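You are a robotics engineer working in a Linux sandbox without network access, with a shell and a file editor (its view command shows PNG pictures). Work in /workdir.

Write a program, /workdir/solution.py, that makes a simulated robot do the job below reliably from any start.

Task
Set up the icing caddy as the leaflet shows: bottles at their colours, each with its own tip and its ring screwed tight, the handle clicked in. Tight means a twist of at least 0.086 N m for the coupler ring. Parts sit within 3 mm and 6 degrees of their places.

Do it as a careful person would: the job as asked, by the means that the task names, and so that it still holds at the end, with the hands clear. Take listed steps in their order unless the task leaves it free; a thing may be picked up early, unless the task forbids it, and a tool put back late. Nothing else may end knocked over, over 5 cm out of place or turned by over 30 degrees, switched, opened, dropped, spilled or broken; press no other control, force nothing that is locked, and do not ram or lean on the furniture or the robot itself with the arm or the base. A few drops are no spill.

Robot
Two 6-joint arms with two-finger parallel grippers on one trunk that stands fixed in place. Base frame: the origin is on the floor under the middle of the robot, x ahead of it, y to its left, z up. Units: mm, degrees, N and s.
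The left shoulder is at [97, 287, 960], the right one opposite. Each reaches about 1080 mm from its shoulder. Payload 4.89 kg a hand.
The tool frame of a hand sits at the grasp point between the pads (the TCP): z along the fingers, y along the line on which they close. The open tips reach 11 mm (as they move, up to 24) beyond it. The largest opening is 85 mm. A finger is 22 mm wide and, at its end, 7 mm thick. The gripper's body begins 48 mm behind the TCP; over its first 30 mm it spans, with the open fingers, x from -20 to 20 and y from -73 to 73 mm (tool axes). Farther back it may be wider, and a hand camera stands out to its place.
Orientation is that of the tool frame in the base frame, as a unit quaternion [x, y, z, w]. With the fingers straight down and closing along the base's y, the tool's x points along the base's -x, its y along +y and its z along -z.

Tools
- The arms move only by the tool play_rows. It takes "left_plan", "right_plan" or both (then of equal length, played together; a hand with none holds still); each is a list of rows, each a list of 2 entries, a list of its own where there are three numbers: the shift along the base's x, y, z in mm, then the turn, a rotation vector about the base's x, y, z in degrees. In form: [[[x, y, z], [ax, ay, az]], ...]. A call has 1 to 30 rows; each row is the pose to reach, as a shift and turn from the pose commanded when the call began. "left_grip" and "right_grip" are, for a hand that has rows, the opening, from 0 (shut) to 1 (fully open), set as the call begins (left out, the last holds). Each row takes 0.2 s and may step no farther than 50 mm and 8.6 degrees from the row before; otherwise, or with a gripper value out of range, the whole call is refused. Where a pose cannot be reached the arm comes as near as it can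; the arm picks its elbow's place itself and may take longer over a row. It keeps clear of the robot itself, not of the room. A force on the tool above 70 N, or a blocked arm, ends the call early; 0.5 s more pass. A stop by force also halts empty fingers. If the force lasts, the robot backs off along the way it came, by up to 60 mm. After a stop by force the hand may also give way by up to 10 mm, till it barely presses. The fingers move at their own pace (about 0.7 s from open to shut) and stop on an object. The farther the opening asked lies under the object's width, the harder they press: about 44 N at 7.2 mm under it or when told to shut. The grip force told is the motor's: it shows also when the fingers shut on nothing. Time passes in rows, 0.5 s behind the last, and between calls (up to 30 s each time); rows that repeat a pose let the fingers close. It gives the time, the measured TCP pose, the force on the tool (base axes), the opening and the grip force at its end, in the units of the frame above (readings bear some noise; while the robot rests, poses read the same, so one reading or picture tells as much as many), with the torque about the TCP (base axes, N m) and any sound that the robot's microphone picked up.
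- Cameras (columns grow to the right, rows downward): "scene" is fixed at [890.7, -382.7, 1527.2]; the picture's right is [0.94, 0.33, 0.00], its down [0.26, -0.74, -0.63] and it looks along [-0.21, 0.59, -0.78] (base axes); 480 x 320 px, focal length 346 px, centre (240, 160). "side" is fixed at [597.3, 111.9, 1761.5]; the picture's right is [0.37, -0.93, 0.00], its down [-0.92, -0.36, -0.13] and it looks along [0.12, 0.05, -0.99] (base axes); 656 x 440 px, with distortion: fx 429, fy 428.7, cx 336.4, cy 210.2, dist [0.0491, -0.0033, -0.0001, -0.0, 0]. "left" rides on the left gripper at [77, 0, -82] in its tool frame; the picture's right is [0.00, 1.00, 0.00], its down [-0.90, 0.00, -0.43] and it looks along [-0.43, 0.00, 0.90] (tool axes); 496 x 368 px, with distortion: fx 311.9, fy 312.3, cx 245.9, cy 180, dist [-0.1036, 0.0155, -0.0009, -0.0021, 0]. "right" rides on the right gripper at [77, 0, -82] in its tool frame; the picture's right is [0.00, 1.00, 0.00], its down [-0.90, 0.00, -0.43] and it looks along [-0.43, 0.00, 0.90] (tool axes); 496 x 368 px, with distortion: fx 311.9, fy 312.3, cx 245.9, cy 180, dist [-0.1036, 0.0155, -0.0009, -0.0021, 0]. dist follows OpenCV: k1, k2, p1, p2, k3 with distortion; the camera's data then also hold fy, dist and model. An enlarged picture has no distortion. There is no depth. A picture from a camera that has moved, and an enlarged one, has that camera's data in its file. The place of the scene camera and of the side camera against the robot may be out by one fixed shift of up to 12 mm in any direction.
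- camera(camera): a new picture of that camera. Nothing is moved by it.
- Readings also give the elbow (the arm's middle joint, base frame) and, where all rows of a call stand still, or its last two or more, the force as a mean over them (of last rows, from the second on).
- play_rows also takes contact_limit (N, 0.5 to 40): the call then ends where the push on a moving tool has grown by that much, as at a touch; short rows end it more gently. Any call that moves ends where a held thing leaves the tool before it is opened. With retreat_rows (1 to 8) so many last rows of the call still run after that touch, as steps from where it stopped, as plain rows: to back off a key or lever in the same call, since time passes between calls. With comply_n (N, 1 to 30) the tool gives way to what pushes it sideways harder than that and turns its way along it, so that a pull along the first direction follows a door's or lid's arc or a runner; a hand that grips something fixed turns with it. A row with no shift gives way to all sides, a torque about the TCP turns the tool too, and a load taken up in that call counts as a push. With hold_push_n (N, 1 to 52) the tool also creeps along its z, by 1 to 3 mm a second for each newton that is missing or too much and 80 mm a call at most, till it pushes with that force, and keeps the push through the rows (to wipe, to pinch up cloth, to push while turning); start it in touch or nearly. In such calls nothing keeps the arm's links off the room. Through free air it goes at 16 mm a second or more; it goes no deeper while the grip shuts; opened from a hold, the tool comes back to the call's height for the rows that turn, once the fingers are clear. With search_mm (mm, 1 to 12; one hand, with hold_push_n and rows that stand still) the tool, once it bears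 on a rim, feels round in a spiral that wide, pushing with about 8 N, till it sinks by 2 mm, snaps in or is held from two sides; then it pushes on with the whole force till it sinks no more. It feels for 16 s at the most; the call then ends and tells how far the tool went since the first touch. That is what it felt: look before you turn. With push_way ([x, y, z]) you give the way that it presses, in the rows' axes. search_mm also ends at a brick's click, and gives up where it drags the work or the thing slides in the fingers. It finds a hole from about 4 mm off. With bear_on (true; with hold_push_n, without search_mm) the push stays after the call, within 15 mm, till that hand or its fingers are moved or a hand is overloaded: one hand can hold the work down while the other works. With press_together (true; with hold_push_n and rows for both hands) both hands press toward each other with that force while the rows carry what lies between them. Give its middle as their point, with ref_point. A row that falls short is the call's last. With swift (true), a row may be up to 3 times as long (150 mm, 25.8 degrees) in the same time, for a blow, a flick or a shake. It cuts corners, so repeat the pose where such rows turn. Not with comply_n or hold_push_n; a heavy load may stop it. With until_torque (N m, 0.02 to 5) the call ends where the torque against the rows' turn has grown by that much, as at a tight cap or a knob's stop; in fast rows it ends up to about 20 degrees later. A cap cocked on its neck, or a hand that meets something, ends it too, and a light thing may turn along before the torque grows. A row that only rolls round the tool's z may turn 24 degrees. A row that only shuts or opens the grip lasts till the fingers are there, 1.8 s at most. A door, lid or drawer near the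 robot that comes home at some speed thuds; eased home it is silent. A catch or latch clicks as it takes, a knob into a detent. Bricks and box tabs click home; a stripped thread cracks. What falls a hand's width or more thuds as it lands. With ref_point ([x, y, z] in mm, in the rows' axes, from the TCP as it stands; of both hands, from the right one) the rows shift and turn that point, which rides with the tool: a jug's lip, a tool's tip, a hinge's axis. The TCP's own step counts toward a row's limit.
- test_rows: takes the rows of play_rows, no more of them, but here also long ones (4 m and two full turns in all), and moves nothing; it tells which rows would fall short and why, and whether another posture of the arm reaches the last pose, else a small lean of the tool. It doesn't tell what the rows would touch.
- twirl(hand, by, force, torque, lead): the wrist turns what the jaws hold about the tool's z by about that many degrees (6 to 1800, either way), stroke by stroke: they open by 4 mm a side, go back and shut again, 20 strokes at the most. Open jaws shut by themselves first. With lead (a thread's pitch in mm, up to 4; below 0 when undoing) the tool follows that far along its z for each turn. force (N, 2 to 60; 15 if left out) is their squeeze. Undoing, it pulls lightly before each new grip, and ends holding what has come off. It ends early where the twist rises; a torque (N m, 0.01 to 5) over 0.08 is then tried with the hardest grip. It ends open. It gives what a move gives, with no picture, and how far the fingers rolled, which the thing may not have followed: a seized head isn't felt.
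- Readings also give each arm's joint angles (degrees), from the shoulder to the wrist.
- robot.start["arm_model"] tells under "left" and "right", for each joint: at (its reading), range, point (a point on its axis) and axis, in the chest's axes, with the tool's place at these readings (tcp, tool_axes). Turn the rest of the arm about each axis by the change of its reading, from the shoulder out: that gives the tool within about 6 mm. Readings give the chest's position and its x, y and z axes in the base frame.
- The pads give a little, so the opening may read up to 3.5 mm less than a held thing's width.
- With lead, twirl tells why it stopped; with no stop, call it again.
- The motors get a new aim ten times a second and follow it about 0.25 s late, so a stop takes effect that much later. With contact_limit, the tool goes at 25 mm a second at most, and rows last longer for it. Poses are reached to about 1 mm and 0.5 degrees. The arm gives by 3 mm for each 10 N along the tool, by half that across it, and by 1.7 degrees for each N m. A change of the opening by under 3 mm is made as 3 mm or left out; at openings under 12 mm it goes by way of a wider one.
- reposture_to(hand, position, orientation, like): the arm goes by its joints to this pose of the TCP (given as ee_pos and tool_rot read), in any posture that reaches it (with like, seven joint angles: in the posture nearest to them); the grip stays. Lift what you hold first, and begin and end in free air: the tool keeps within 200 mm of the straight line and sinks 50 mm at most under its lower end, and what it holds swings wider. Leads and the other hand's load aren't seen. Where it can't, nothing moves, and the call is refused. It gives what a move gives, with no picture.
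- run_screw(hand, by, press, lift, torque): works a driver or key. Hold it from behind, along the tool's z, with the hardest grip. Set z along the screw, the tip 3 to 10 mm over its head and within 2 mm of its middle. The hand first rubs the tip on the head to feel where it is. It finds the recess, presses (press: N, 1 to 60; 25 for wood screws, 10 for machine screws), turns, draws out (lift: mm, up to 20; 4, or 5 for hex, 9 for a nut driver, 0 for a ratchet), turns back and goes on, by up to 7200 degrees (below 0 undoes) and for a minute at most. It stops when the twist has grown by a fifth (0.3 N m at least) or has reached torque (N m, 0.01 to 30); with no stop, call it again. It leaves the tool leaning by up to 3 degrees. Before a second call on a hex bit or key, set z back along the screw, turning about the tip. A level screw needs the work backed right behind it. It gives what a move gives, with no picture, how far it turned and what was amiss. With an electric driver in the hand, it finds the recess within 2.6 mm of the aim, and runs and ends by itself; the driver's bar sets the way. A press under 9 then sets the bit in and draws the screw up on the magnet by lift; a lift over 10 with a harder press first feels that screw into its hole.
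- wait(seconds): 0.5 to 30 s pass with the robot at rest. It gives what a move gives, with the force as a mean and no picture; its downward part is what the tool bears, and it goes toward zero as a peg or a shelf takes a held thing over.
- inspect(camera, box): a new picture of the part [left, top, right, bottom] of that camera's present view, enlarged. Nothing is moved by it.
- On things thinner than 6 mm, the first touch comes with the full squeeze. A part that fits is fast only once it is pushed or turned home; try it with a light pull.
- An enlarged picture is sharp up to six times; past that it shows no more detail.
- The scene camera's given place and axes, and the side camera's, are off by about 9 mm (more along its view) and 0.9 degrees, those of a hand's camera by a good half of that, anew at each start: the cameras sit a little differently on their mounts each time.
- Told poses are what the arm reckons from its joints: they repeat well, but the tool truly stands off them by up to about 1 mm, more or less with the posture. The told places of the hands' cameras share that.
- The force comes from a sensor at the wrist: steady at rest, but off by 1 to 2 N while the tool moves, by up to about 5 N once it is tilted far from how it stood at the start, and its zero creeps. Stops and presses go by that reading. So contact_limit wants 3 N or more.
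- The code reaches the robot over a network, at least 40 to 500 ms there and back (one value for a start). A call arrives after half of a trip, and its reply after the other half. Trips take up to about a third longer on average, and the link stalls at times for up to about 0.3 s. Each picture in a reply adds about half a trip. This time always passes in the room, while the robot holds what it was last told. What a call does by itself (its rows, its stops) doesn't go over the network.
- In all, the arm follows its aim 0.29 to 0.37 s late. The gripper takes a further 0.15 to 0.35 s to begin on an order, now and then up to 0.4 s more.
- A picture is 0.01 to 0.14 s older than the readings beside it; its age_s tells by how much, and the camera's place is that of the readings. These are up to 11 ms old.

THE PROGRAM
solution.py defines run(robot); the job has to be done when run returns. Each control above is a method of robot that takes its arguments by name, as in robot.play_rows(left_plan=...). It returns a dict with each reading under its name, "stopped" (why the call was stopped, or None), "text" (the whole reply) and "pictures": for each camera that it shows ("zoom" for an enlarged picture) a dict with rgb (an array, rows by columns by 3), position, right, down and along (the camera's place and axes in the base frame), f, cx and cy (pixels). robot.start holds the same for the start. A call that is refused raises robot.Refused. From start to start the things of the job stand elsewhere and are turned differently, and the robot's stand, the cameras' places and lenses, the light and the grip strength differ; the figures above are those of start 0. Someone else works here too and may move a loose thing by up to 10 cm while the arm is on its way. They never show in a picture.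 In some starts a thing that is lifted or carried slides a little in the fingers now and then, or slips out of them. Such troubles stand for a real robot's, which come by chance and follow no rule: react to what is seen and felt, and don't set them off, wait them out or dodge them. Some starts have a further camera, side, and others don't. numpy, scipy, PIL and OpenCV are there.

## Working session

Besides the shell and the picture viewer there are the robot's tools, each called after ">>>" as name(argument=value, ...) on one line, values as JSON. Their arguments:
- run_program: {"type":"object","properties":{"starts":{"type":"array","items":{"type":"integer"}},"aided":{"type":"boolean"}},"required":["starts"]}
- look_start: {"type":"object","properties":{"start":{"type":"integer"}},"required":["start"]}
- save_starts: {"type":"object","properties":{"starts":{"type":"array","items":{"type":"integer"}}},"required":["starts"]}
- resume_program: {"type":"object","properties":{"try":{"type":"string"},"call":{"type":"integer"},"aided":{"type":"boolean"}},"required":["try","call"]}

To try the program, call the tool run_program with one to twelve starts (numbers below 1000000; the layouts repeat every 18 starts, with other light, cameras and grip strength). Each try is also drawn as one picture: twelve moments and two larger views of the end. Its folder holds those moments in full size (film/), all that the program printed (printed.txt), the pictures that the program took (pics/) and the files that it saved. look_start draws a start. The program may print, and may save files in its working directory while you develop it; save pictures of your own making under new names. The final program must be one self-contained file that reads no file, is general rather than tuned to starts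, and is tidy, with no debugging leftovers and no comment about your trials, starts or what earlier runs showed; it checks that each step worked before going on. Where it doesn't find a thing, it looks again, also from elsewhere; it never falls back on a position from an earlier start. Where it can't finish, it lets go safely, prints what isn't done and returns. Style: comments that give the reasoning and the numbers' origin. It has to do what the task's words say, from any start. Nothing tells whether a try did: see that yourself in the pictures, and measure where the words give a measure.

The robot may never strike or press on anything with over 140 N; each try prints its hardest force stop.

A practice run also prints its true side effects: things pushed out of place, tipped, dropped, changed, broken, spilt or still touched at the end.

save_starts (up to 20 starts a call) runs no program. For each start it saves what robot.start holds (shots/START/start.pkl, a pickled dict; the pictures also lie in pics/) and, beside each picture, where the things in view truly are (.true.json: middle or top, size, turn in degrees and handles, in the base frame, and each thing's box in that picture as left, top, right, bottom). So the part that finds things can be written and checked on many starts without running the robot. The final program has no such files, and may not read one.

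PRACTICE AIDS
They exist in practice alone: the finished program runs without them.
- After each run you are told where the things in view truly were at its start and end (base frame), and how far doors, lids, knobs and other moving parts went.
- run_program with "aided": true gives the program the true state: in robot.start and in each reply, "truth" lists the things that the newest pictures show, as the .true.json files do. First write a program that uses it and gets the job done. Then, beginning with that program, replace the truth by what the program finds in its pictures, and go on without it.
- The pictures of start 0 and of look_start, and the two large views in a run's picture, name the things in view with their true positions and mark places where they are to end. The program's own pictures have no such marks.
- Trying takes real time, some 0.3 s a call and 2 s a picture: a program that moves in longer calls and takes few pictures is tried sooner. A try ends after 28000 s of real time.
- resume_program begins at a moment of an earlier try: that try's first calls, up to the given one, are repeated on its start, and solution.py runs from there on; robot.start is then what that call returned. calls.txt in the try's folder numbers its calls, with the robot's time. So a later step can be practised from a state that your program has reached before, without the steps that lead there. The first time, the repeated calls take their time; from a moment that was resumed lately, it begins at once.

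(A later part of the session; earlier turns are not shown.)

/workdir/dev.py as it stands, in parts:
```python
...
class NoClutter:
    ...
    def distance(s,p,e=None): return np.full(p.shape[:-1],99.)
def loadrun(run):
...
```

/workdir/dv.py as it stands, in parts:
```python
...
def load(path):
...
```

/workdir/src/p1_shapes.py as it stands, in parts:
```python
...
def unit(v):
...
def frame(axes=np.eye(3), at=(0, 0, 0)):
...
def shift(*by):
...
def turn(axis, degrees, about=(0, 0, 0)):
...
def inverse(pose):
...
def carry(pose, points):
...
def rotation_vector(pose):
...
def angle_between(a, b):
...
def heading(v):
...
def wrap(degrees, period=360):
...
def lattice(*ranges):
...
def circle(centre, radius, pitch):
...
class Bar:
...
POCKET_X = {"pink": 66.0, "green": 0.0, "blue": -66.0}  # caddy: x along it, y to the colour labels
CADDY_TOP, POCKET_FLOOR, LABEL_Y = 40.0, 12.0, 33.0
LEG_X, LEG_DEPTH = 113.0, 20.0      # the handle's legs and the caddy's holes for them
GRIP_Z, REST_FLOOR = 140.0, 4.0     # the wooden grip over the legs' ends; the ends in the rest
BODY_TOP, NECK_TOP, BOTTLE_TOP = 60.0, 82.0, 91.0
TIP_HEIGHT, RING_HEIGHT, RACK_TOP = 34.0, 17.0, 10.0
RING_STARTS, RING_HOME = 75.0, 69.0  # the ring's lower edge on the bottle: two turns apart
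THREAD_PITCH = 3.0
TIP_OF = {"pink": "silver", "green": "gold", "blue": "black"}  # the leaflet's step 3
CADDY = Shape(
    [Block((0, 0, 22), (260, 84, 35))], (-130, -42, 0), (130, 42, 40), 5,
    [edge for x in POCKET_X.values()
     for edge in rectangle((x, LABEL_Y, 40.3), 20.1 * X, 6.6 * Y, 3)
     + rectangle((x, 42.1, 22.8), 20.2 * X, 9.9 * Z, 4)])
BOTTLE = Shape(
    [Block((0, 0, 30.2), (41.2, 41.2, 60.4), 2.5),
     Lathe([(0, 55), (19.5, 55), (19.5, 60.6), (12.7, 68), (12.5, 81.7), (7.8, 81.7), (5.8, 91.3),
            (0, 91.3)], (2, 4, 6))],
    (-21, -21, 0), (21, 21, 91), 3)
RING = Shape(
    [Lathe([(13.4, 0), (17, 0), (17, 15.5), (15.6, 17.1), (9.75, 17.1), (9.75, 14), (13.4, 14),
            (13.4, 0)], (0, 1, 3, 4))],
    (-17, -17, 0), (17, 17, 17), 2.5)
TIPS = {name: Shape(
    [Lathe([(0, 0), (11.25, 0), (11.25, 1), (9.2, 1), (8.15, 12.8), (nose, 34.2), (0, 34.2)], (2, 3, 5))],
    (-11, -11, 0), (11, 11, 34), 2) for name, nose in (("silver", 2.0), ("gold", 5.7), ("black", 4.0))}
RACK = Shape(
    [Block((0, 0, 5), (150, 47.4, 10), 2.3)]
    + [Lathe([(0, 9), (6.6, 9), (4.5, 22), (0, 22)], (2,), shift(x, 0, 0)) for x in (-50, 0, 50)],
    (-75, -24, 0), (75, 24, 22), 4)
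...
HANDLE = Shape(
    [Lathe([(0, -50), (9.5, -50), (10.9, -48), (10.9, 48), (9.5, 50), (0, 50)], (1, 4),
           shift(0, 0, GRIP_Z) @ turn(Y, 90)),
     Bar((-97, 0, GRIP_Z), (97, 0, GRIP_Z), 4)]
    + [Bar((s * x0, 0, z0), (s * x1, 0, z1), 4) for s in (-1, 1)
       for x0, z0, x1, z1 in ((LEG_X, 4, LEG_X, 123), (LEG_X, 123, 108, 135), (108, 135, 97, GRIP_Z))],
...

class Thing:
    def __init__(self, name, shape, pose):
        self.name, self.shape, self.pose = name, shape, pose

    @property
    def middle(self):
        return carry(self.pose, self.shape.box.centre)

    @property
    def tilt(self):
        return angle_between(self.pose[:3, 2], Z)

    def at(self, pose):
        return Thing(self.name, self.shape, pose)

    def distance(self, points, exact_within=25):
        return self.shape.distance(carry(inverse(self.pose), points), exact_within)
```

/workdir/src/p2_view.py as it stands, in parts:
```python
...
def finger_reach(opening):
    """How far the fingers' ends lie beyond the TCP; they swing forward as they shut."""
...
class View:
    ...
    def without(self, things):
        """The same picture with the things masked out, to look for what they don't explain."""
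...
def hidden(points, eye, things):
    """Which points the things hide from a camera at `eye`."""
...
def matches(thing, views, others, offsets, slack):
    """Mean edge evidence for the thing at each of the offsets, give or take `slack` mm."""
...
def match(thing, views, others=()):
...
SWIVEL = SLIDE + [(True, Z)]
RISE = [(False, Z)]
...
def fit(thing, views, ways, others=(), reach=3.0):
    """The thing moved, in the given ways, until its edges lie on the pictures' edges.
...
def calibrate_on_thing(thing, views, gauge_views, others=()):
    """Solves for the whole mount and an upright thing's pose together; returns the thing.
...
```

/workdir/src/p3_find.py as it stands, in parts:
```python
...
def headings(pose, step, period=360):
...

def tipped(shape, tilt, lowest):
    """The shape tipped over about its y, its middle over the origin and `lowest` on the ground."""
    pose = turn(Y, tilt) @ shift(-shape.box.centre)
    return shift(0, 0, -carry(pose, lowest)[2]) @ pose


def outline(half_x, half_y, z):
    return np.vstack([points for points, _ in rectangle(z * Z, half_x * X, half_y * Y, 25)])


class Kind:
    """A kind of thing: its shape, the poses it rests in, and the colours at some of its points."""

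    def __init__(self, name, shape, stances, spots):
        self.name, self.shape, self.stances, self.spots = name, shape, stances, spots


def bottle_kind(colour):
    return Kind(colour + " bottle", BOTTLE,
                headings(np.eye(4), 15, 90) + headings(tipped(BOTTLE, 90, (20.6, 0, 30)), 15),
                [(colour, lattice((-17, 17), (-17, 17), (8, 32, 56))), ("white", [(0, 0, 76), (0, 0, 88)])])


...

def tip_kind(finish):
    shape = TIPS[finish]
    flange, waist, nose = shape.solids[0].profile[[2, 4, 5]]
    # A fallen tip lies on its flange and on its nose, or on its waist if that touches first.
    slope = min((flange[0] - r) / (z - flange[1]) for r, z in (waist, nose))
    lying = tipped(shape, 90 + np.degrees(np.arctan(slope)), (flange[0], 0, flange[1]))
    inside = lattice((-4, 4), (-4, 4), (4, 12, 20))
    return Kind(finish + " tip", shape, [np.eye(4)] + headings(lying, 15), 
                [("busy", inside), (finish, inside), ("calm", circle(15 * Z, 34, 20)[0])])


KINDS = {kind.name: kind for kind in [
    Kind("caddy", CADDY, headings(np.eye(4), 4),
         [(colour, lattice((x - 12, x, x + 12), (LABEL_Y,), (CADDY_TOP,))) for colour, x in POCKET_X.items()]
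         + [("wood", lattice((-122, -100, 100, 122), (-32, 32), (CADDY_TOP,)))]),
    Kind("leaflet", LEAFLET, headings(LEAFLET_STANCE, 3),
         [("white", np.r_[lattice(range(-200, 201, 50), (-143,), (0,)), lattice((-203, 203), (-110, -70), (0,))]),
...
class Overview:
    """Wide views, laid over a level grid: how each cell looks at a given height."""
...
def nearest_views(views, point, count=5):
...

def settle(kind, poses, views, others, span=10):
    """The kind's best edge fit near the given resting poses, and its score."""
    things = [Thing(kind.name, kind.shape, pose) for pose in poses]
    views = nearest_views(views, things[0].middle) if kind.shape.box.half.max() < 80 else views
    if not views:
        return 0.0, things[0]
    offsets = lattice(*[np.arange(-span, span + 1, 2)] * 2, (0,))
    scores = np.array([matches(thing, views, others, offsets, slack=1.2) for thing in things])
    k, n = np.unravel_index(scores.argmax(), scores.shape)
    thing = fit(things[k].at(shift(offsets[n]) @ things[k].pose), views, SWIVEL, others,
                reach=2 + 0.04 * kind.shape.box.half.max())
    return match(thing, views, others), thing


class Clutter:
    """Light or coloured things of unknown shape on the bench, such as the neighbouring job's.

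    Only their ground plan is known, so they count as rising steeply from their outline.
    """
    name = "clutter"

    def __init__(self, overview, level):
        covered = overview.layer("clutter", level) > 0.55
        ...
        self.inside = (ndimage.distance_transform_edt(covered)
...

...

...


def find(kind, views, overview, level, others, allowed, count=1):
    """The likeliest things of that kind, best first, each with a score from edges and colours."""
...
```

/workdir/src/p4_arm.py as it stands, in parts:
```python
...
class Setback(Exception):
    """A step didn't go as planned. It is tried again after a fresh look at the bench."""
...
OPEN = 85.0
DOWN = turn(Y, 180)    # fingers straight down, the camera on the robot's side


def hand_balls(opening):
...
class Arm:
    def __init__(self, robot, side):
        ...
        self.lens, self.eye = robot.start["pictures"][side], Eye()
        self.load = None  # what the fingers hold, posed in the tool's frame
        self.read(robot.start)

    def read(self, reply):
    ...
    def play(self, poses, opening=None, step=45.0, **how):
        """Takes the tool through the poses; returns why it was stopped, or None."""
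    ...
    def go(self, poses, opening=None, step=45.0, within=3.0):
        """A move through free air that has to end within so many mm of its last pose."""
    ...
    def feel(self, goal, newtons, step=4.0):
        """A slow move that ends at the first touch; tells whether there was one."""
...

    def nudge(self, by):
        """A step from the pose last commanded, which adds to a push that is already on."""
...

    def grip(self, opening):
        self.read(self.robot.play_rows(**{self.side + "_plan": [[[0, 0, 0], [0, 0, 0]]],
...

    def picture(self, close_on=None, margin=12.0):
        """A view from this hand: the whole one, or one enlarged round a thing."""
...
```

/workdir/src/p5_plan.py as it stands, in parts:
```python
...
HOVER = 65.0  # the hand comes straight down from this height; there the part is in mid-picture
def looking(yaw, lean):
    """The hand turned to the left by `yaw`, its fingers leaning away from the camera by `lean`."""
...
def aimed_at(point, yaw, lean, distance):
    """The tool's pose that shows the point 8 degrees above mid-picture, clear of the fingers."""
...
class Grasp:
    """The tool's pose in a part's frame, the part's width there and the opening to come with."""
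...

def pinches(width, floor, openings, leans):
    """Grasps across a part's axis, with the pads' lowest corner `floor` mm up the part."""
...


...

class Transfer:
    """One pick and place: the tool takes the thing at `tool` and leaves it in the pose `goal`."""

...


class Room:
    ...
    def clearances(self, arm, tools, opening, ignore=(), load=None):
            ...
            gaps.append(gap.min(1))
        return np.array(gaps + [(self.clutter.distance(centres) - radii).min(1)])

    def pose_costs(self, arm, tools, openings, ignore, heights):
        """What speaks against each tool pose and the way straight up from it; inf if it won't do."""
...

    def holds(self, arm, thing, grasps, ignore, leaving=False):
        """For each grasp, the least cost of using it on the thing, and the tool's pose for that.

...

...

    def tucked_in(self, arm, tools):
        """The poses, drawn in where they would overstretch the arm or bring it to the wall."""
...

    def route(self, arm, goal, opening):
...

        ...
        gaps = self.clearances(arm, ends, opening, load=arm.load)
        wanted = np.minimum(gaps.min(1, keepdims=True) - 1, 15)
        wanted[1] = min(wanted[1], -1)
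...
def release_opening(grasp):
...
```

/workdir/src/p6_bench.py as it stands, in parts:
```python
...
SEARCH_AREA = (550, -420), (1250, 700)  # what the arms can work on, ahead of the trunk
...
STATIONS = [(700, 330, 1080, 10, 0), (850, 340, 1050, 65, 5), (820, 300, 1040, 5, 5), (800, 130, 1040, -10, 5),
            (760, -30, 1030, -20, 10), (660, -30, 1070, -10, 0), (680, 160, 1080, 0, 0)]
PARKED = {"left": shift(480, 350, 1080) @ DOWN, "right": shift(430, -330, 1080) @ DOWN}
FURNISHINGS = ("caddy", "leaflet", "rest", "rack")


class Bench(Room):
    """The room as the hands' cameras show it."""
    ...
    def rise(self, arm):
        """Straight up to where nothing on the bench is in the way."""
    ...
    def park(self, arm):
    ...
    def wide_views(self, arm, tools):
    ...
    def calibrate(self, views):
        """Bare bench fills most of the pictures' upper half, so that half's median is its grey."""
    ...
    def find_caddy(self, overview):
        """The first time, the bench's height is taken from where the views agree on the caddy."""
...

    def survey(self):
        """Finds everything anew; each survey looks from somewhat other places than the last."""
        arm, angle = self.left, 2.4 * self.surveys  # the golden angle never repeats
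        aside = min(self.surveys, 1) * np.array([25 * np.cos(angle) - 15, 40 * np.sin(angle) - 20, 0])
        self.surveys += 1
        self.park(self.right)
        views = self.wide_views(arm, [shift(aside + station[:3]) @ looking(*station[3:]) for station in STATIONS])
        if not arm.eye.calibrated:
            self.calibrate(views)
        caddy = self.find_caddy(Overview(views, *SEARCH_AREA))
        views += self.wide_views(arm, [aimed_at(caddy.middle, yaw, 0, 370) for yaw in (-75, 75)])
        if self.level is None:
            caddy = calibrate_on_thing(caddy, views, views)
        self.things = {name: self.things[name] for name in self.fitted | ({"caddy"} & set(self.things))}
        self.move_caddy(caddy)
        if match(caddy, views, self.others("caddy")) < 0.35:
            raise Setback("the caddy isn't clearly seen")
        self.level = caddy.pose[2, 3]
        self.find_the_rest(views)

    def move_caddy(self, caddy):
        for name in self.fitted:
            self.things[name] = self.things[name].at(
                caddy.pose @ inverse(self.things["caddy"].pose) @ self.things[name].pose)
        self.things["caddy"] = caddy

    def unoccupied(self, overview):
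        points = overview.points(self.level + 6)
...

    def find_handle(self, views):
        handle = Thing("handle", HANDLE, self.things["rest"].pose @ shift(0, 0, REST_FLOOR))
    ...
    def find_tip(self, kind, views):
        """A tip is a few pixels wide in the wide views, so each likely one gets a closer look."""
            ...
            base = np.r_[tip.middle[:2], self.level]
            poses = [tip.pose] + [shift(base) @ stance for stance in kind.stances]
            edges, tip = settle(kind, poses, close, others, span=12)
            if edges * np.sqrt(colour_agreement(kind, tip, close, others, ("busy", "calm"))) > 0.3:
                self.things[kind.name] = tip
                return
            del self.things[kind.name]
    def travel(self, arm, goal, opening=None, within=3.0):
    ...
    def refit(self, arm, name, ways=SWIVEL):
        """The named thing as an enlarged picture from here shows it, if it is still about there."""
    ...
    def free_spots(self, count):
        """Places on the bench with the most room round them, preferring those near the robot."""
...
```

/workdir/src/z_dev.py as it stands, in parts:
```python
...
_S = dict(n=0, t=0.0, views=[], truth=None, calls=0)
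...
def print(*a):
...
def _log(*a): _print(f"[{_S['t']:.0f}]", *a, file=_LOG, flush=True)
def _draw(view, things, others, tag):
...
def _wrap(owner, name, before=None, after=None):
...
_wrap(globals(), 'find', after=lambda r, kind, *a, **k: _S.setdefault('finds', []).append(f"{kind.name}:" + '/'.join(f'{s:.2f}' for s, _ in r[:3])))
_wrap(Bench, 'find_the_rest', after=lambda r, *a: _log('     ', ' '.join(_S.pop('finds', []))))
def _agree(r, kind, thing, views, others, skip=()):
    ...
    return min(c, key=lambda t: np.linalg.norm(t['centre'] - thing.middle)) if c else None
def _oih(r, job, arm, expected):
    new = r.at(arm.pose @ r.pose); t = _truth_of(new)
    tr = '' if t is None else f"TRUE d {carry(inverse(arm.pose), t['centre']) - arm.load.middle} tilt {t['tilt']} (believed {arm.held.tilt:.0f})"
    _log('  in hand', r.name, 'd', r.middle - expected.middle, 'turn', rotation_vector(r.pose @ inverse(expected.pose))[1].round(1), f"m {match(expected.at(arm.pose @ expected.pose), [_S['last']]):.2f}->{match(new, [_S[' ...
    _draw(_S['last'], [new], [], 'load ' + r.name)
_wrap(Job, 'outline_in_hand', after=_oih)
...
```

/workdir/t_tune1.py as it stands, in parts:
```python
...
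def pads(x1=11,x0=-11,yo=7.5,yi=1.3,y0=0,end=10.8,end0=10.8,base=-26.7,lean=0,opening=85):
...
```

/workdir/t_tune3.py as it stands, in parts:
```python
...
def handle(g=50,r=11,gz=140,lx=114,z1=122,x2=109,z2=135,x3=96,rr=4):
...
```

View /workdir/start0/pics/000_side.png

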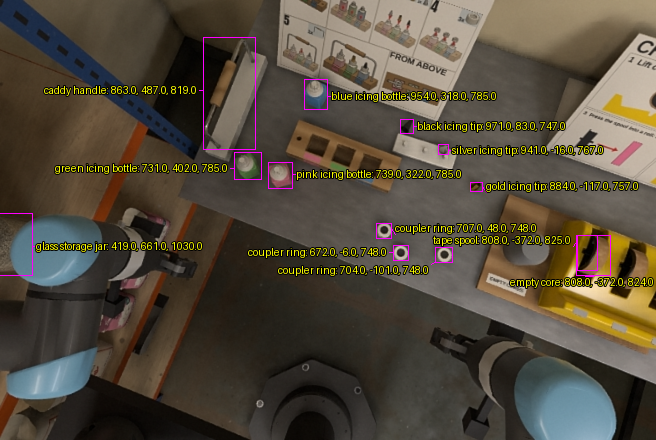

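```bash
cd /workdir && cp -r src src_ctx3 && python - <<'E'
import re
def sub(path, old, new, count=1):
    s=open(path).read()
    assert old in s, (path, old[:60])
    open(path,'w').write(s.replace(old,new,count))
def between(path, start, end, new):
    s=open(path).read()
    i=s.index(start); j=s.index(end,i) if end else len(s)
    open(path,'w').write(s[:i]+new+s[j:])

# ---- shapes: resting stances
sub('src/p1_shapes.py','''class Thing:
''','''def tipped(shape, tilt, lowest):
    """The shape tipped over about its y, its middle over the origin and `lowest` on the ground."""
    pose = turn(Y, tilt) @ shift(-shape.box.centre)
    return shift(0, 0, -carry(pose, lowest)[2]) @ pose


def fallen_tip(shape):
    """A fallen tip lies on its flange and on its nose, or on its waist if that touches first."""
    flange, waist, nose = shape.solids[0].profile[[2, 4, 5]]
    slope = min((flange[0] - r) / (z - flange[1]) for r, z in (waist, nose))
    return tipped(shape, 90 + np.degrees(np.arctan(slope)), (flange[0], 0, flange[1]))


LYING = {BOTTLE: tipped(BOTTLE, 90, (20.6, 0, 30)), RING: tipped(RING, 90, (17, 0, 8)),
         **{shape: fallen_tip(shape) for shape in TIPS.values()}}
RING_FLIPPED = tipped(RING, 180, (0, 0, RING_HEIGHT))


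class Thing:
''')
between('src/p3_find.py','def tipped(','def outline(','')
sub('src/p3_find.py','headings(tipped(BOTTLE, 90, (20.6, 0, 30)), 15)','headings(LYING[BOTTLE], 15)')
between('src/p3_find.py','def tip_kind(','KINDS =','''def tip_kind(finish):
    shape, inside = TIPS[finish], lattice((-4, 4), (-4, 4), (4, 12, 20))
    return Kind(finish + " tip", shape, [np.eye(4)] + headings(LYING[shape], 15),
                [("busy", inside), (finish, inside), ("calm", circle(15 * Z, 34, 20)[0])])


''')
between('src/p3_find.py','def settle(','class Clutter','''def buried(thing, others):
    """Whether the thing would stand partly inside another."""
    points = carry(thing.pose, thing.shape.edges(1000 * X)[0])
    return any(np.mean(other.distance(points, 0) < -2) > 0.1 for other in others if other.shape is not CADDY)


def settle(kind, poses, views, others, span=10, tries=1):
    """The kind's best edge fit near the given resting poses, and its score."""
    things = [Thing(kind.name, kind.shape, pose) for pose in poses]
    views = nearest_views(views, things[0].middle) if kind.shape.box.half.max() < 80 else views
    fits = [(0.0, things[0])]
    if views:
        offsets = lattice(*[np.arange(-span, span + 1, 2)] * 2, (0,))
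        scores = np.array([matches(thing, views, others, offsets, slack=1.2) for thing in things])
        for k in np.argsort(-scores.max(1))[:tries]:
            thing = fit(things[k].at(shift(offsets[scores[k].argmax()]) @ things[k].pose), views, SWIVEL,
                        others, reach=2 + 0.04 * kind.shape.box.half.max())
            if not buried(thing, others):
                fits.append((match(thing, views, others), thing))
    return max(fits, key=lambda entry: entry[0])


''')

# ---- arm
between('src/p4_arm.py','    def nudge(','    def grip(','''    def nudge(self, motion):
        """A small motion from the pose last commanded, which adds to a push that is already on."""
        row = [(motion @ self.pose - self.pose)[:3, 3].tolist(), rotation_vector(motion).tolist()]
        return self.read(self.robot.play_rows(**{self.side + "_plan": [row] * 4}))

''')
sub('src/p4_arm.py','''DOWN = turn(Y, 180)    # fingers straight down, the camera on the robot's side
''','''DOWN = turn(Y, 180)    # fingers straight down, the camera on the robot's side
PARKED = {"left": shift(480, 350, 1080) @ DOWN, "right": shift(400, -450, 1080) @ DOWN}  # off the bench
''')
sub('src/p4_arm.py','''        self.load = None  #''','''        idle = PARKED["right" if side == "left" else "left"][:3, 3]
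        self.other_hand = Bar(idle + 60 * Z, idle + 400 * Z, 120)
        self.load = None  #''')

# ---- plan
between('src/p5_plan.py','def pinches(','class Transfer','''def pinches(width, floor, openings, leans, pose=np.eye(4), cost=0):
    """Grasps across a standing part's axis, with the pads' lowest corner `floor` mm up the part."""
    return [Grasp(pose @ shift(0, 0, floor + 11 * abs(np.sin(np.radians(lean)))) @ turn(Y, lean) @ DOWN
                  @ shift(0, 0, -finger_reach(width)), width, opening, cost + (lean / 20) ** 2 + 2 * k)
            for lean in sorted({sign * lean for lean in leans for sign in (-1, 1)})
            for k, opening in enumerate(openings)]


def lying_pinches(shape, z, width, opening, leans, skews=(0,), cost=6):
    """Grasps on a fallen part, through its axis at z and down to 1.5 mm over the bench."""
    point, grasps = carry(LYING[shape], z * Z), []
    for lean, skew, camera_side in itertools.product(leans, skews, (0, 180)):
        depth = min((point[2] - 1.5 - 11 * abs(np.sin(np.radians(lean)))) / np.cos(np.radians(lean)), 10)
        tool = (shift(point) @ turn(Z, skew) @ turn(Y, lean) @ DOWN @ turn(Z, camera_side)
                @ shift(0, 0, depth - finger_reach(width)))
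        grasps.append(Grasp(inverse(LYING[shape]) @ tool, width, opening,
                            cost + (lean / 30) ** 2 + (skew / 12) ** 2))
    return grasps


def bottle_grasps():
    """By the body, above the 28 mm that go into the pocket; failing that, by the round neck."""
    by_neck = [grasp for yaw in range(0, 90, 15)
               for grasp in pinches(25, 67, (40,), (12, 20, 30), turn(Z, yaw), cost=12)]
    return (pinches(41, 36, (60, 50), (0, 6, 12, 20, 30, 40, 50)) + by_neck
            + lying_pinches(BOTTLE, 32, 41, 58, range(-45, 46, 15)))


def ring_grasps():
    """A ring that lies upside down is turned over in two quarter turns, by way of its edge."""
    return (pinches(33.8, 2.5, (52, 42), (0, 6, 12, 20, 30, 40, 50))
            + pinches(33.8, 2.5, (48,), (0, 25, 40, 50), inverse(RING_FLIPPED))
            + lying_pinches(RING, 8.5, 33.8, 48, (-25, 0, 25)))


def tip_grasps(shape):
    """Leaning over its nose, the hand can stand a fallen tip up; by the flange, only move it."""
    return (pinches(17.5, 3, (32, 26), (0, 6, 12, 20, 30, 40, 50, 62))
            + lying_pinches(shape, 15, 17, 28, (24, 32), cost=12)
            + lying_pinches(shape, 6, 21, 30, range(-48, 13, 12))
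            + lying_pinches(shape, 6, 21, 42, range(-48, 49, 12), (-30, -15, 15, 30)))


def handle_grasps():
    """The wooden grip in the middle of the pads, the hand rolled round it and leaning along it.

    Only with some roll and a lean of 15 degrees or more does the camera see a leg's end.
    """
    return [Grasp(shift(0, 0, GRIP_Z) @ turn(X, roll) @ turn(Y, lean) @ DOWN @ shift(0, 0, -5), 21.6, 50,
                  (roll / 20) ** 2 + (lean / 20) ** 2 + 8 * (roll == 0 or lean < 15))
            for roll in range(-40, 41, 8) for lean in (-20, -10, 0, 8, 15, 22, 30)]


# For each shape: its grasps, and the turns about its z that leave it the same.
GRASPS = {BOTTLE: (bottle_grasps(), 90), RING: (ring_grasps(), 15), HANDLE: (handle_grasps(), 180),
          **{shape: (tip_grasps(shape), 15) for shape in TIPS.values()}}
STROKE, STROKE_OPENING = 90.0, 43.0  # a ring is screwed on in quarter turns, opened by 4.5 mm a side


''')
sub('src/p5_plan.py','''        return np.array(gaps + [(self.clutter.distance(centres) - radii).min(1)])''',
'''        return np.array(gaps + [(solid.distance(centres) - radii).min(1)
                                for solid in (self.clutter, arm.other_hand)])''')
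between('src/p5_plan.py','    def holds(','    def tucked_in','''    def holds(self, arm, thing, grasps, leaving=False):
        """For each grasp, the least cost of using it on the thing, and the tool's pose for that.

        When `leaving` the thing, the fingers open only as far as it takes to let go.
        """
        variants = np.array(headings(np.eye(4), GRASPS[thing.shape][1]))
        tools = thing.pose @ variants[None] @ np.array([grasp.pose for grasp in grasps])[:, None]
        # The hand comes from above, and closes on a level line unless the thing is the handle.
        sensible = (tools[..., 2, 2] < 0.1) & ((abs(tools[..., 2, 1]) < 0.1) | (thing.shape is HANDLE))
        costs = np.full(sensible.shape, np.inf)
        spans = [(grasp.width, release_opening(grasp) if leaving else grasp.opening) for grasp in grasps]
        for openings in set(spans):
            chosen = sensible & np.array([span == openings for span in spans])[:, None]
            if chosen.any():
                costs[chosen] = self.pose_costs(arm, tools[chosen], openings, [thing.name], (0, 15, 38, HOVER))
        best = costs.argmin(1)
        return costs.min(1), tools[np.arange(len(best)), best]

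    def plans(self, arm, thing, goals):
        """The arm's best way to bring the thing in one hold to each goal pose that allows one."""
        grasps = GRASPS[thing.shape][0]
        taking, takes = self.holds(arm, thing, grasps)
        usable = np.isfinite(taking)
        grasps, taking, takes = list(itertools.compress(grasps, usable)), taking[usable], takes[usable]
        transfers = []
        for goal in goals if grasps else []:
            putting, puts = self.holds(arm, thing.at(goal), grasps, leaving=True)
            costs = taking + putting + [grasp.cost for grasp in grasps]
            k = costs.argmin()
            if np.isfinite(costs[k]):
                transfers.append(Transfer(costs[k], arm, thing, grasps[k], takes[k],
                                          puts[k] @ inverse(grasps[k].pose)))
        return transfers

    def mid_stroke(self, arm, ring, ignore):
        """The tool's pose on the ring from which it can turn half a stroke and more either way."""
        grasps = pinches(33.8, 2.5, (STROKE_OPENING,), (0, 3, 6, 10, 14, 18, 24))
        axis = ring.pose[:3, 3]
        tools = np.array([shift(axis) @ pose for grasp in grasps for pose in headings(grasp.pose, 15)])
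        costs = np.repeat([4 * grasp.cost for grasp in grasps], 24)
        for angle in np.linspace(STROKE / 2, -STROKE / 2 - 15, 6):
            costs += self.pose_costs(arm, turn(Z, angle, axis) @ tools, (STROKE_OPENING,), ignore, (-6, HOVER)) / 6
        if np.isinf(costs.min()):
            raise Setback(f"the hand has no room to turn the {ring.name}")
        return tools[costs.argmin()]

''')
sub('src/p5_plan.py','''        wanted = np.minimum(gaps.min(1, keepdims=True) - 1, 15)''','''        wanted = np.minimum(gaps.min(1, keepdims=True) - 1, 24 if arm.load else 15)  # a load may sag''')

# ---- bench
sub('src/p6_bench.py','''PARKED = {"left": shift(480, 350, 1080) @ DOWN, "right": shift(430, -330, 1080) @ DOWN}
''','')
between('src/p6_bench.py','    def survey(','    def move_caddy','''    def survey(self):
        """Finds everything anew; each survey looks from somewhat other places than the last."""
        arm, angle = self.left, 2.4 * self.surveys  # the golden angle never repeats
        aside = min(self.surveys, 1) * np.array([25 * np.cos(angle) - 15, 40 * np.sin(angle) - 20, 0])
        self.surveys += 1
        self.park(self.right)
        views = self.wide_views(arm, [shift(aside + station[:3]) @ looking(*station[3:]) for station in STATIONS])
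        if not arm.eye.calibrated:
            self.calibrate(views)
        caddy = self.find_caddy(Overview(views, *SEARCH_AREA))
        views += self.wide_views(arm, [aimed_at(caddy.middle, yaw, 0, 370) for yaw in (-75, 75)])
        if self.level is None:
            caddy = calibrate_on_thing(caddy, views, views)
        self.things = {name: thing for name, thing in self.things.items()
                       if name in self.fitted or name in FURNISHINGS}
        self.move_caddy(caddy)
        if match(caddy, views, self.others("caddy")) < 0.3:
            raise Setback("the caddy isn't clearly seen")
        if self.level is None:
            self.level = caddy.pose[2, 3]
        overview = Overview(views, *SEARCH_AREA)
        for name in FURNISHINGS[1:]:
            self.find_furnishing(KINDS[name], overview)
        self.find_parts(overview)

''')
between('src/p6_bench.py','    def unoccupied(','    def find_handle','''    def unoccupied(self, overview, *names):
        points = overview.points(self.level + 6)
        return np.all([thing.distance(points, 10) > (-1 if thing.shape is RACK else 5)
                       for thing in self.others(*names)], 0)

    def find_furnishing(self, kind, overview):
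        """One that was seen before is sought near there, and taken to be there if it is hidden."""
        allowed = self.unoccupied(overview, kind.name)
        if kind.name in self.things:
            allowed &= np.linalg.norm(overview.cells - self.things[kind.name].pose[:2, 3], axis=-1) < 130
        found = find(kind, overview.views, overview, self.level, self.others(kind.name), allowed)
        if found and found[0][0] > FOUND:
            self.things[kind.name] = found[0][1]
        elif kind.name not in self.things:
            raise Setback(f"the {kind.name} isn't in sight")

    def find_parts(self, overview):
        """Large things first, since they hide the small ones and explain away their own edges."""
        views = overview.views
        if self.ground is None:
            # The handle's rest stands at the bench's left end; beyond that, a shelf is in the way.
            self.wall = self.things["rest"].middle[1] + 95
        for name, kind in KINDS.items():
            if name not in self.things and kind.shape in (BOTTLE, RING):
                found = find(kind, views, overview, self.level, self.others(), self.unoccupied(overview))
                if found and found[0][0] > FOUND:
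                    self.things[name] = found[0][1]
        if "handle" not in self.things:
            self.find_handle(views)
        if self.ground is None:
            self.ground = np.vstack([carry(thing.pose, thing.shape.bounds)[:, :2] for thing in self.others("leaflet")])
        self.clutter = Clutter(Overview([view.without(self.others()) for view in views], *SEARCH_AREA), self.level)
        for finish in ("black", "gold", "silver"):
            if finish + " tip" not in self.things:
                self.find_tip(KINDS[finish + " tip"], views)

''')
sub('src/p6_bench.py','''FURNISHINGS = ("caddy", "leaflet", "rest", "rack")
''','''FURNISHINGS = ("caddy", "leaflet", "rest", "rack")
FOUND = 0.3  # a model that lies on the real thing scores 0.35 to 0.8, and elsewhere under 0.27
''')
sub('src/p6_bench.py','''            poses = [tip.pose] + [shift(base) @ stance for stance in kind.stances]
            edges, tip = settle(kind, poses, close, others, span=12)
''','''            poses = [tip.pose] + [shift(base) @ stance for stance in kind.stances]
            if self.things["rack"].distance(base[None])[0] < 12:
                poses.append(shift(base + RACK_TOP * Z))
            edges, tip = settle(kind, poses, close, others, span=14, tries=6)
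''')
E
cat > src/p7_job.py <<'E'
# ---------------------------------------------------------------------------------------------
# The job
# ---------------------------------------------------------------------------------------------

COLOURS = ("blue", "pink", "green")  # the outer pockets first, while there is room between them
# The leaflet's steps in order. Each names its parts, what they go on and where on that.
STEPS = [{f"{colour} bottle": ("caddy", shift(POCKET_X[colour], 0, POCKET_FLOOR)) for colour in COLOURS},
         {f"{TIP_OF[colour]} tip": (f"{colour} bottle", shift(0, 0, NECK_TOP)) for colour in COLOURS},
         {f"{colour} ring": (f"{colour} bottle", shift(0, 0, RING_STARTS)) for colour in COLOURS},
         {"handle": ("caddy", shift(0, 0, CADDY_TOP - LEG_DEPTH))}]
SEATS = {name: seat for step in STEPS for name, seat in step.items()}
# How each shape goes in: from how high (mm), with what touch (N), and how high it may stay (mm).
ENTRIES = {BOTTLE: (33, 8, 3), RING: (46, 4, 3), HANDLE: (26, 6, 8),
           **{shape: (15, 4, 3) for shape in TIPS.values()}}
TIGHT = 0.16  # N m: about twice what the task asks, and half of what turns the loose caddy
MOST_SETBACKS, MOST_DETOURS = 14, 8


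class Job:
    def __init__(self, robot):
        self.left, self.right = Arm(robot, "left"), Arm(robot, "right")
        self.bench = Bench(self.left, self.right)
        self.done = set()
        self.detours = 0
        self.transfer = None  # the pick and place that is under way

    # Taking and putting

    def take(self, transfer):
        arm, bench, grasp, name = transfer.arm, self.bench, transfer.grasp, transfer.thing.name
        bench.travel(arm, shift(0, 0, HOVER) @ transfer.tool, grasp.opening)
        thing = bench.refit(arm, name)
        tool = thing.pose @ inverse(transfer.thing.pose) @ transfer.tool
        self.come_down(arm, tool, name)
        self.close_on(arm, thing, grasp.width)
        # Closing centres and squares the thing between the pads.
        short = (inverse(arm.pose) @ tool)[:3, 3] * (1, 0, 1)
        arm.load, self.transfer = thing.at(shift(short) @ inverse(grasp.pose)), transfer
        transfer.origin = arm.held.pose
        del bench.things[name]
        transfer.outline = self.outline_in_hand(arm, arm.load, anew=True)
        arm.go([shift(0, 0, HOVER) @ arm.pose], step=12)
        self.check_hold(arm)

    def come_down(self, arm, tool, name):
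        arm.go([shift(0, 0, HOVER - 10) @ tool], within=0.8)
        if not arm.feel(tool, 5):
            arm.go([tool], within=0.6)
        elif arm.pose[2, 3] < tool[2, 3] + 2.5:
            arm.go([shift(0, 0, 1.5) @ arm.pose])  # off the bench again
        else:
            raise Setback(f"the fingers met something on their way to the {name}")

    def close_on(self, arm, thing, width):
        """5 mm under the width gives some 25 N; the handle, pushed by friction alone, gets all."""
        arm.grip(0 if thing.shape is HANDLE else width - 5.5)
        if not -4 < arm.opening - width < 2.5 or arm.squeeze < 5:
            raise Setback(f"the fingers didn't close on the {thing.name}")

    def check_hold(self, arm):
        if arm.squeeze < 5 or arm.opening < 5:
            raise Setback(f"the {arm.load.name} slipped out of the fingers")

    def outline_in_hand(self, arm, expected, anew=False):
        """The load's outline as the camera shows it now, in the tool's frame.

        Between flat pads a thing can only slide along them and swing about their line, and the
        handle can roll. Mostly it just sags, so the rest is believed only if it fits clearly better.
        """
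        held, (x, y, z) = expected.at(arm.pose @ expected.pose), arm.pose[:3, :3].T
        view, down = arm.picture(held, margin=15), unit(y * y[2] - Z)
        offsets = np.arange(-3, 18.1)[:, None] * down
        scores = matches(held, [view], (), offsets, slack=0.6) - 0.003 * np.linalg.norm(offsets, axis=1)
        held = held if anew else held.at(shift(offsets[scores.argmax()]) @ held.pose)
        ways = [(False, x), (False, z), (True, y)]
        if held.shape is HANDLE:
            held = fit(held, [view], ways)
            grip = carry(held.pose, GRIP_Z * Z)
            rolled = [held.at(turn(held.pose[:3, 0], angle, grip) @ held.pose) for angle in np.arange(-4, 4.1, 0.25)]
            scores = [match(handle, [view]) for handle in rolled]
            self.dev_scores = np.array(scores)
            held = rolled[np.argmax(scores)]
        else:
            held = fit(held, [view], [(False, down)], reach=1.5)
            free = fit(held, [view], ways, reach=2.5)
            held = free if anew or match(free, [view]) > match(held, [view]) + 0.1 else held
        return held.at(inverse(arm.pose) @ held.pose)

    def measure_load(self, arm):
        """Follows a load that has slid, by how far its outline has moved since the last look."""
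        self.check_hold(arm)
        before = self.transfer.outline
        now = self.outline_in_hand(arm, before)
        corners = before.shape.bounds
        if np.linalg.norm(carry(now.pose, corners) - carry(before.pose, corners), axis=1).max() > 1.5:
            arm.load = arm.load.at(now.pose @ inverse(before.pose) @ arm.load.pose)
            self.transfer.outline = now

    def aim(self, arm, goal, base):
        """The goal and the load's pose in the hand, both brought up to date from just above it."""
        bench = self.bench
        bench.travel(arm, shift(0, 0, HOVER) @ goal @ inverse(arm.load.pose))
        self.measure_load(arm)
        if base is None:
            return goal
        before = bench.things[base].pose
        if base != "rest":
            bench.refit(arm, "caddy", SWIVEL + RISE)
        if base != "caddy":
            bench.refit(arm, base)
        return bench.things[base].pose @ inverse(before) @ goal

    def lower(self, arm, goal, entry, newtons):
        """Lowers the load from `entry` mm above the goal till it bears; returns how high it stayed."""
        tool = goal @ inverse(arm.load.pose)
        arm.go([shift(0, 0, max(HOVER - 10, entry)) @ tool], step=20)
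        arm.go([shift(0, 0, entry) @ tool], step=8, within=0.4)
        self.transfer.weight = arm.force[2]
        arm.feel(shift(0, 0, -6) @ tool, newtons, step=1.5)
        self.check_hold(arm)
        return arm.pose[2, 3] - tool[2, 3]

    def insert(self, arm, goal, base, entry, newtons, slack):
        """Lowers the load into its place. After each miss it looks again, then also tries aside."""
        aside = 3.5 if arm.load.shape is HANDLE else 1.5
        for offset in aside * np.array([0 * X, 0 * X, X, -X, Y, -Y]):
            goal = self.aim(arm, goal, base)
            if self.lower(arm, shift(offset) @ goal, entry, newtons) < slack:
                return goal
            arm.go([shift(0, 0, 20) @ arm.pose], step=8)
        raise Setback(f"the {arm.load.name} didn't go into its place")

    def release(self, arm, pose):
        thing, arm.load = arm.load.at(pose), None
        self.bench.things[thing.name] = thing
        arm.grip(release_opening(self.transfer.grasp))
        arm.go([shift(0, 0, HOVER) @ arm.pose], step=12)

    def set_down(self, arm, goal):
        if arm.load.shape is HANDLE:
            goal = self.insert(arm, goal, "rest", 36, 6, 5)
        else:
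            self.lower(arm, self.aim(arm, goal, None), 20, 4)
        self.release(arm, goal)

    def seat(self, arm, goal):
        name, shape = arm.load.name, arm.load.shape
        goal = self.insert(arm, goal, SEATS[name][0], *ENTRIES[shape])
        if shape is HANDLE:
            self.click_in(arm)
        self.bench.fitted.add(name)
        self.release(arm, goal)
        self.bench.refit(arm, name)

    def click_in(self, arm):
        """Pushes the handle home, tries it with a light pull and leaves it without strain."""
        unloaded = self.transfer.weight
        for _ in range(2):
            for _ in range(20):  # the arm gives by 0.3 to 0.6 mm a newton, so a step adds 4 to 8 N
                if arm.nudge(shift(0, 0, -2.5)) or "heard" in arm.text or arm.force[2] - unloaded > 55:
                    break
            depth = arm.pose[2, 3]
            # 4 N lift a loose handle, but not the caddy with its bottles (10 N).
            while arm.force[2] - unloaded > -4 and arm.pose[2, 3] < depth + 8:
                arm.nudge(shift(0, 0, np.clip(0.25 * (arm.force[2] - unloaded + 5), 0.8, 5)))
            if arm.force[2] - unloaded <= -4:
                arm.nudge(shift(0, 0, -2))
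                return
        raise Setback("the handle didn't click in")

    # Screwing a ring on

    def screw(self, name):
        """Turns the ring down its thread, stroke by stroke, until it is tight."""
        arm, bench, bottle = self.left, self.bench, SEATS[name][0]
        before = bench.things[name]
        tool = bench.mid_stroke(arm, before, [name, bottle, TIP_OF[bottle.split()[0]] + " tip"])
        bench.travel(arm, shift(0, 0, HOVER) @ tool, STROKE_OPENING)
        bench.refit(arm, "caddy", SWIVEL + RISE)
        ring = bench.refit(arm, name)
        tool, axis = shift(ring.middle - before.middle) @ tool, ring.pose[:3, 3]
        self.come_down(arm, tool, name)
        for stroke in range(11):  # the thread is two turns long, which is eight strokes
            arm.go(self.arc(arm, tool, axis, STROKE / 2, 5.5), within=0.6)
            self.close_on(arm, ring, 33.8)
            idle, start = arm.torque[2], arm.pose
            # The stop takes 0.35 s to act, so the rows get short before the ring can be home.
            stopped = arm.play(self.arc(arm, tool, axis, -STROKE / 2, 5 if stroke < 7 else 2, THREAD_PITCH),
                               until_torque=0.06)
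            tight = stopped and self.tighten(arm, axis, idle)
            sunk = shift(0, 0, THREAD_PITCH * rotation_vector(arm.pose @ inverse(start))[2] / 360)
            tool, bench.things[name] = sunk @ tool, ring.at(sunk @ bench.things[name].pose)
            _log('  stroke', stroke, rotation_vector(arm.pose @ inverse(start))[2].round(1), 'F', arm.force, 'T', idle, arm.torque[2], 'g', arm.squeeze)
            arm.grip(STROKE_OPENING)
            if tight:
                break
        arm.go(self.arc(arm, tool, axis, 0, 5.5))
        arm.go([shift(0, 0, HOVER) @ arm.pose], step=12)
        home = bench.refit(arm, bottle).pose @ shift(0, 0, RING_HOME)
        bench.things[name] = ring.at(shift(0, 0, bench.things[name].pose[2, 3] - home[2, 3]) @ home)
        high = bench.refit(arm, name, RISE).pose[2, 3] - home[2, 3]
        _log('  ring high', round(high, 1))
        if not tight or high > 3:
            raise Setback(f"the {name} didn't screw down")

    def arc(self, arm, tool, axis, to, step, lead=0.0):
        """Poses round the upright axis, from the arm's present turn against `tool` to another."""
        now = rotation_vector(arm.pose @ inverse(tool))[2]
        return [shift(0, 0, lead * (angle - now) / 360) @ turn(Z, angle, axis) @ tool
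                for angle in np.linspace(now, to, int(abs(to - now) / step) + 2)[1:]]

    def tighten(self, arm, axis, idle):
        """Goes on degree by degree till the standing twist is enough, then eases off."""
        for _ in range(15):
            _log('     twist', round(arm.torque[2] - idle, 3), 'at', round(heading(arm.pose[:3, 0]), 1), arm.force)
            if arm.torque[2] - idle >= TIGHT:
                break
            arm.nudge(turn(Z, -1, axis))
        twist = arm.torque[2] - idle
        for _ in range(4):
            arm.nudge(turn(Z, 1, axis))
            _log('     back', round(arm.torque[2] - idle, 3), 'at', round(heading(arm.pose[:3, 0]), 1))
        return twist > 0.7 * TIGHT

    # Choosing how

    def detours_for(self, thing, goal):
        """First legs to a free spot, each at the cost of the whole way from there to the goal."""
        bench = self.bench
        stances = headings(np.eye(4), 30, 90 if thing.shape is BOTTLE else 1)
        if thing.tilt > 30:
            stances += headings(LYING[thing.shape], 45)
        stops = [shift(spot) @ stance for spot in bench.free_spots(3) for stance in stances]
        transfers = [transfer for arm in (self.left, self.right) for transfer in bench.plans(arm, thing, stops)]
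        for transfer in transfers:
            onward = bench.plans(self.left, thing.at(transfer.goal), [goal])
            transfer.cost += 10 + 5 * (transfer.arm is self.right) + (onward[0].cost if onward else 200)
        return transfers

    def bring(self, names):
        """Brings one of the parts to its place, or nearer to it."""
        bench = self.bench
        goals = {name: bench.things[SEATS[name][0]].pose @ SEATS[name][1] for name in names if name in bench.things}
        if not goals:
            raise Setback(f"the {names[0]} isn't in sight")
        direct = []
        for name, goal in goals.items():
            direct += bench.plans(self.left, bench.things[name], [goal])
            if direct and direct[-1].cost < 25:
                break
        options = list(direct)
        if min([transfer.cost for transfer in direct], default=np.inf) > 35 and self.detours < MOST_DETOURS:
            for name, goal in goals.items():
                options += self.detours_for(bench.things[name], goal) if name != "handle" else []
        if not options:
            raise Setback(f"no hand can get at the {name}")
        transfer = min(options, key=lambda transfer: transfer.cost)
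        if not transfer.arm.eye.calibrated:
            bench.park(self.left)
            bench.calibrate(bench.wide_views(transfer.arm, [
                shift(x, -100, 1060) @ looking(yaw, 0) for x, yaw in ((650, 0), (720, 25), (790, 10), (700, 50), (640, 35))]))
        self.take(transfer)
        if transfer in direct:
            self.seat(transfer.arm, transfer.goal)
        else:
            self.detours += 1
            self.set_down(transfer.arm, transfer.goal)
            bench.survey()

    def work(self):
        self.bench.survey()
        for step in STEPS:
            while names := [name for name in step if name not in self.done]:
                placed = [name for name in names if name in self.bench.fitted]
                if not placed:
                    self.bring(names)
                    continue
                if self.bench.things[placed[0]].shape is RING:
                    self.screw(placed[0])
                self.done.add(placed[0])

    def let_go(self, arm):
        """What the hand still holds goes back to where it was taken from; then the hand rises."""
        if arm.load is not None:
            with contextlib.suppress(Setback, arm.robot.Refused):
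                self.check_hold(arm)
                self.set_down(arm, self.transfer.origin)
            arm.load = None
        if arm.squeeze > 3 or arm.opening < 10:
            arm.grip(arm.opening + 10)
        with contextlib.suppress(Setback, arm.robot.Refused):
            self.bench.rise(arm)


def run(robot):
    job = Job(robot)
    for _ in range(MOST_SETBACKS):
        try:
            job.work()
            break
        except (Setback, robot.Refused) as setback:
            print(f"Setback: {setback}.")
            job.let_go(job.left)
            job.let_go(job.right)
    for arm in (job.left, job.right):
        with contextlib.suppress(Setback, robot.Refused):
            job.bench.park(arm)
    left_over = [name for name in SEATS if name not in job.done]
    print("Not done: " + ", ".join(left_over) + "." if left_over else "The caddy is set up.")
E
sed -i '1i import contextlib' src/p1_shapes.py
python - <<'E'
s=open('/workdir/src/z_dev.py').read()
s=s.replace("_wrap(Bench, 'find_the_rest',","_wrap(Bench, 'find_parts',")
s=s.replace("def _oih(r, job, arm, expected):","def _oih(r, job, arm, expected, anew=False):")
s=s.replace("rotation_vector(r.pose @ inverse(expected.pose))[1].round(1)","rotation_vector(r.pose @ inverse(expected.pose))")
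s=s.replace("    _draw(_S['last'], [new], [], 'load ' + r.name)","    if r.shape is HANDLE: _log('     roll scores', (job.dev_scores[::2] * 100).round().astype(int))\n    _draw(_S['last'], [new], [], 'load ' + r.name)")
open('/workdir/src/z_dev.py','w').write(s)
E
./build.sh
cat > t_plan.py <<'E'
from dev import *
for run,names in (('017_start4',['blue bottle']),('017_start0',['black tip']),('017_start2',['gold tip']),('017_start3',['handle']),('017_start1',[])):
    V,job=loadrun(run); b=job.bench
    if run=='017_start1': b.things=dict([v for v in V if 1260<v.t<1275][-1].things); names=['handle']; b.wall=543
    b.ground=np.vstack([carry(t.pose,t.shape.bounds)[:,:2] for t in b.others('leaflet')])
    for n in names:
        for v in V[::-1]:
            if n in v.things and (v.things[n].tilt>30 or 'tip' not in n): b.things[n]=v.things[n]; break
        t=b.things[n]; goal=b.things[SEATS[n][0]].pose@SEATS[n][1]; t0=time.time()
        show=lambda p:f"{p.arm.side} cost {p.cost:.1f} w {p.grasp.width} open {p.grasp.opening} lean {angle_between(p.tool[:3,2],-Z):.0f} yaw {wrap(heading(p.tool[:3,0])-180):.0f} goal {p.goal[:3,3].round()} tilt {angle_between(p.goal[:3,2],Z):.0f}"
        print(run,n,t.middle.round(),round(t.tilt),'direct',[show(p) for p in b.plans(job.left,t,[goal])],round(time.time()-t0,1))
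        if n!='handle':
            D=sorted(job.detours_for(t,goal),key=lambda p:p.cost); print('   detour',len(D),[show(p) for p in D[:1]],round(time.time()-t0,1))
    if run=='017_start3':
        for c in COLOURS:
            ring=Thing(c+' ring',RING,b.things[c+' bottle'].pose@SEATS[c+' ring'][1]); t0=time.time()
            tool=b.mid_stroke(job.left,ring,[c+' ring',c+' bottle',TIP_OF[c]+' tip']); print('  stroke',c,angle_between(tool[:3,2],-Z).round(),wrap(heading(tool[:3,0])-180).round(),round(time.time()-t0,1))
E
python t_plan.py
```

```text
1789 solution.py
017_start4 blue bottle [1030.  441.  786.] 0 direct ['left cost 13.9 w 25 open 40 lean 20 yaw 20 goal [836. 184. 752.] tilt 0'] 0.0
   detour 9 ['left cost 25.6 w 25 open 40 lean 20 yaw 20 goal [666. 232. 740.] tilt 0'] 2.0
017_start0 black tip [970.  83. 747.] 102 direct [] 0.0
   detour 35 ['left cost 34.7 w 21 open 42 lean 24 yaw -178 goal [682. 139. 751.] tilt 102'] 4.1
017_start2 gold tip [981. -24. 748.] 99 direct [] 0.0
   detour 20 ['left cost 33.4 w 21 open 30 lean 24 yaw -45 goal [738. 381. 751.] tilt 99'] 2.6
017_start3 handle [966. 475. 819.] 0 direct ['left cost 11.4 w 21.6 open 50 lean 38 yaw 170 goal [936. 200. 760.] tilt 0'] 0.1
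  stroke blue 10.0 -15.0 0.1
  stroke pink 3.0 0.0 0.1
  stroke green 6.0 0.0 0.1
017_start1 handle [825. 448. 821.] 0 direct ['left cost 7.3 w 21.6 open 50 lean 35 yaw 10 goal [833. 201. 761.] tilt 0'] 0.0
```

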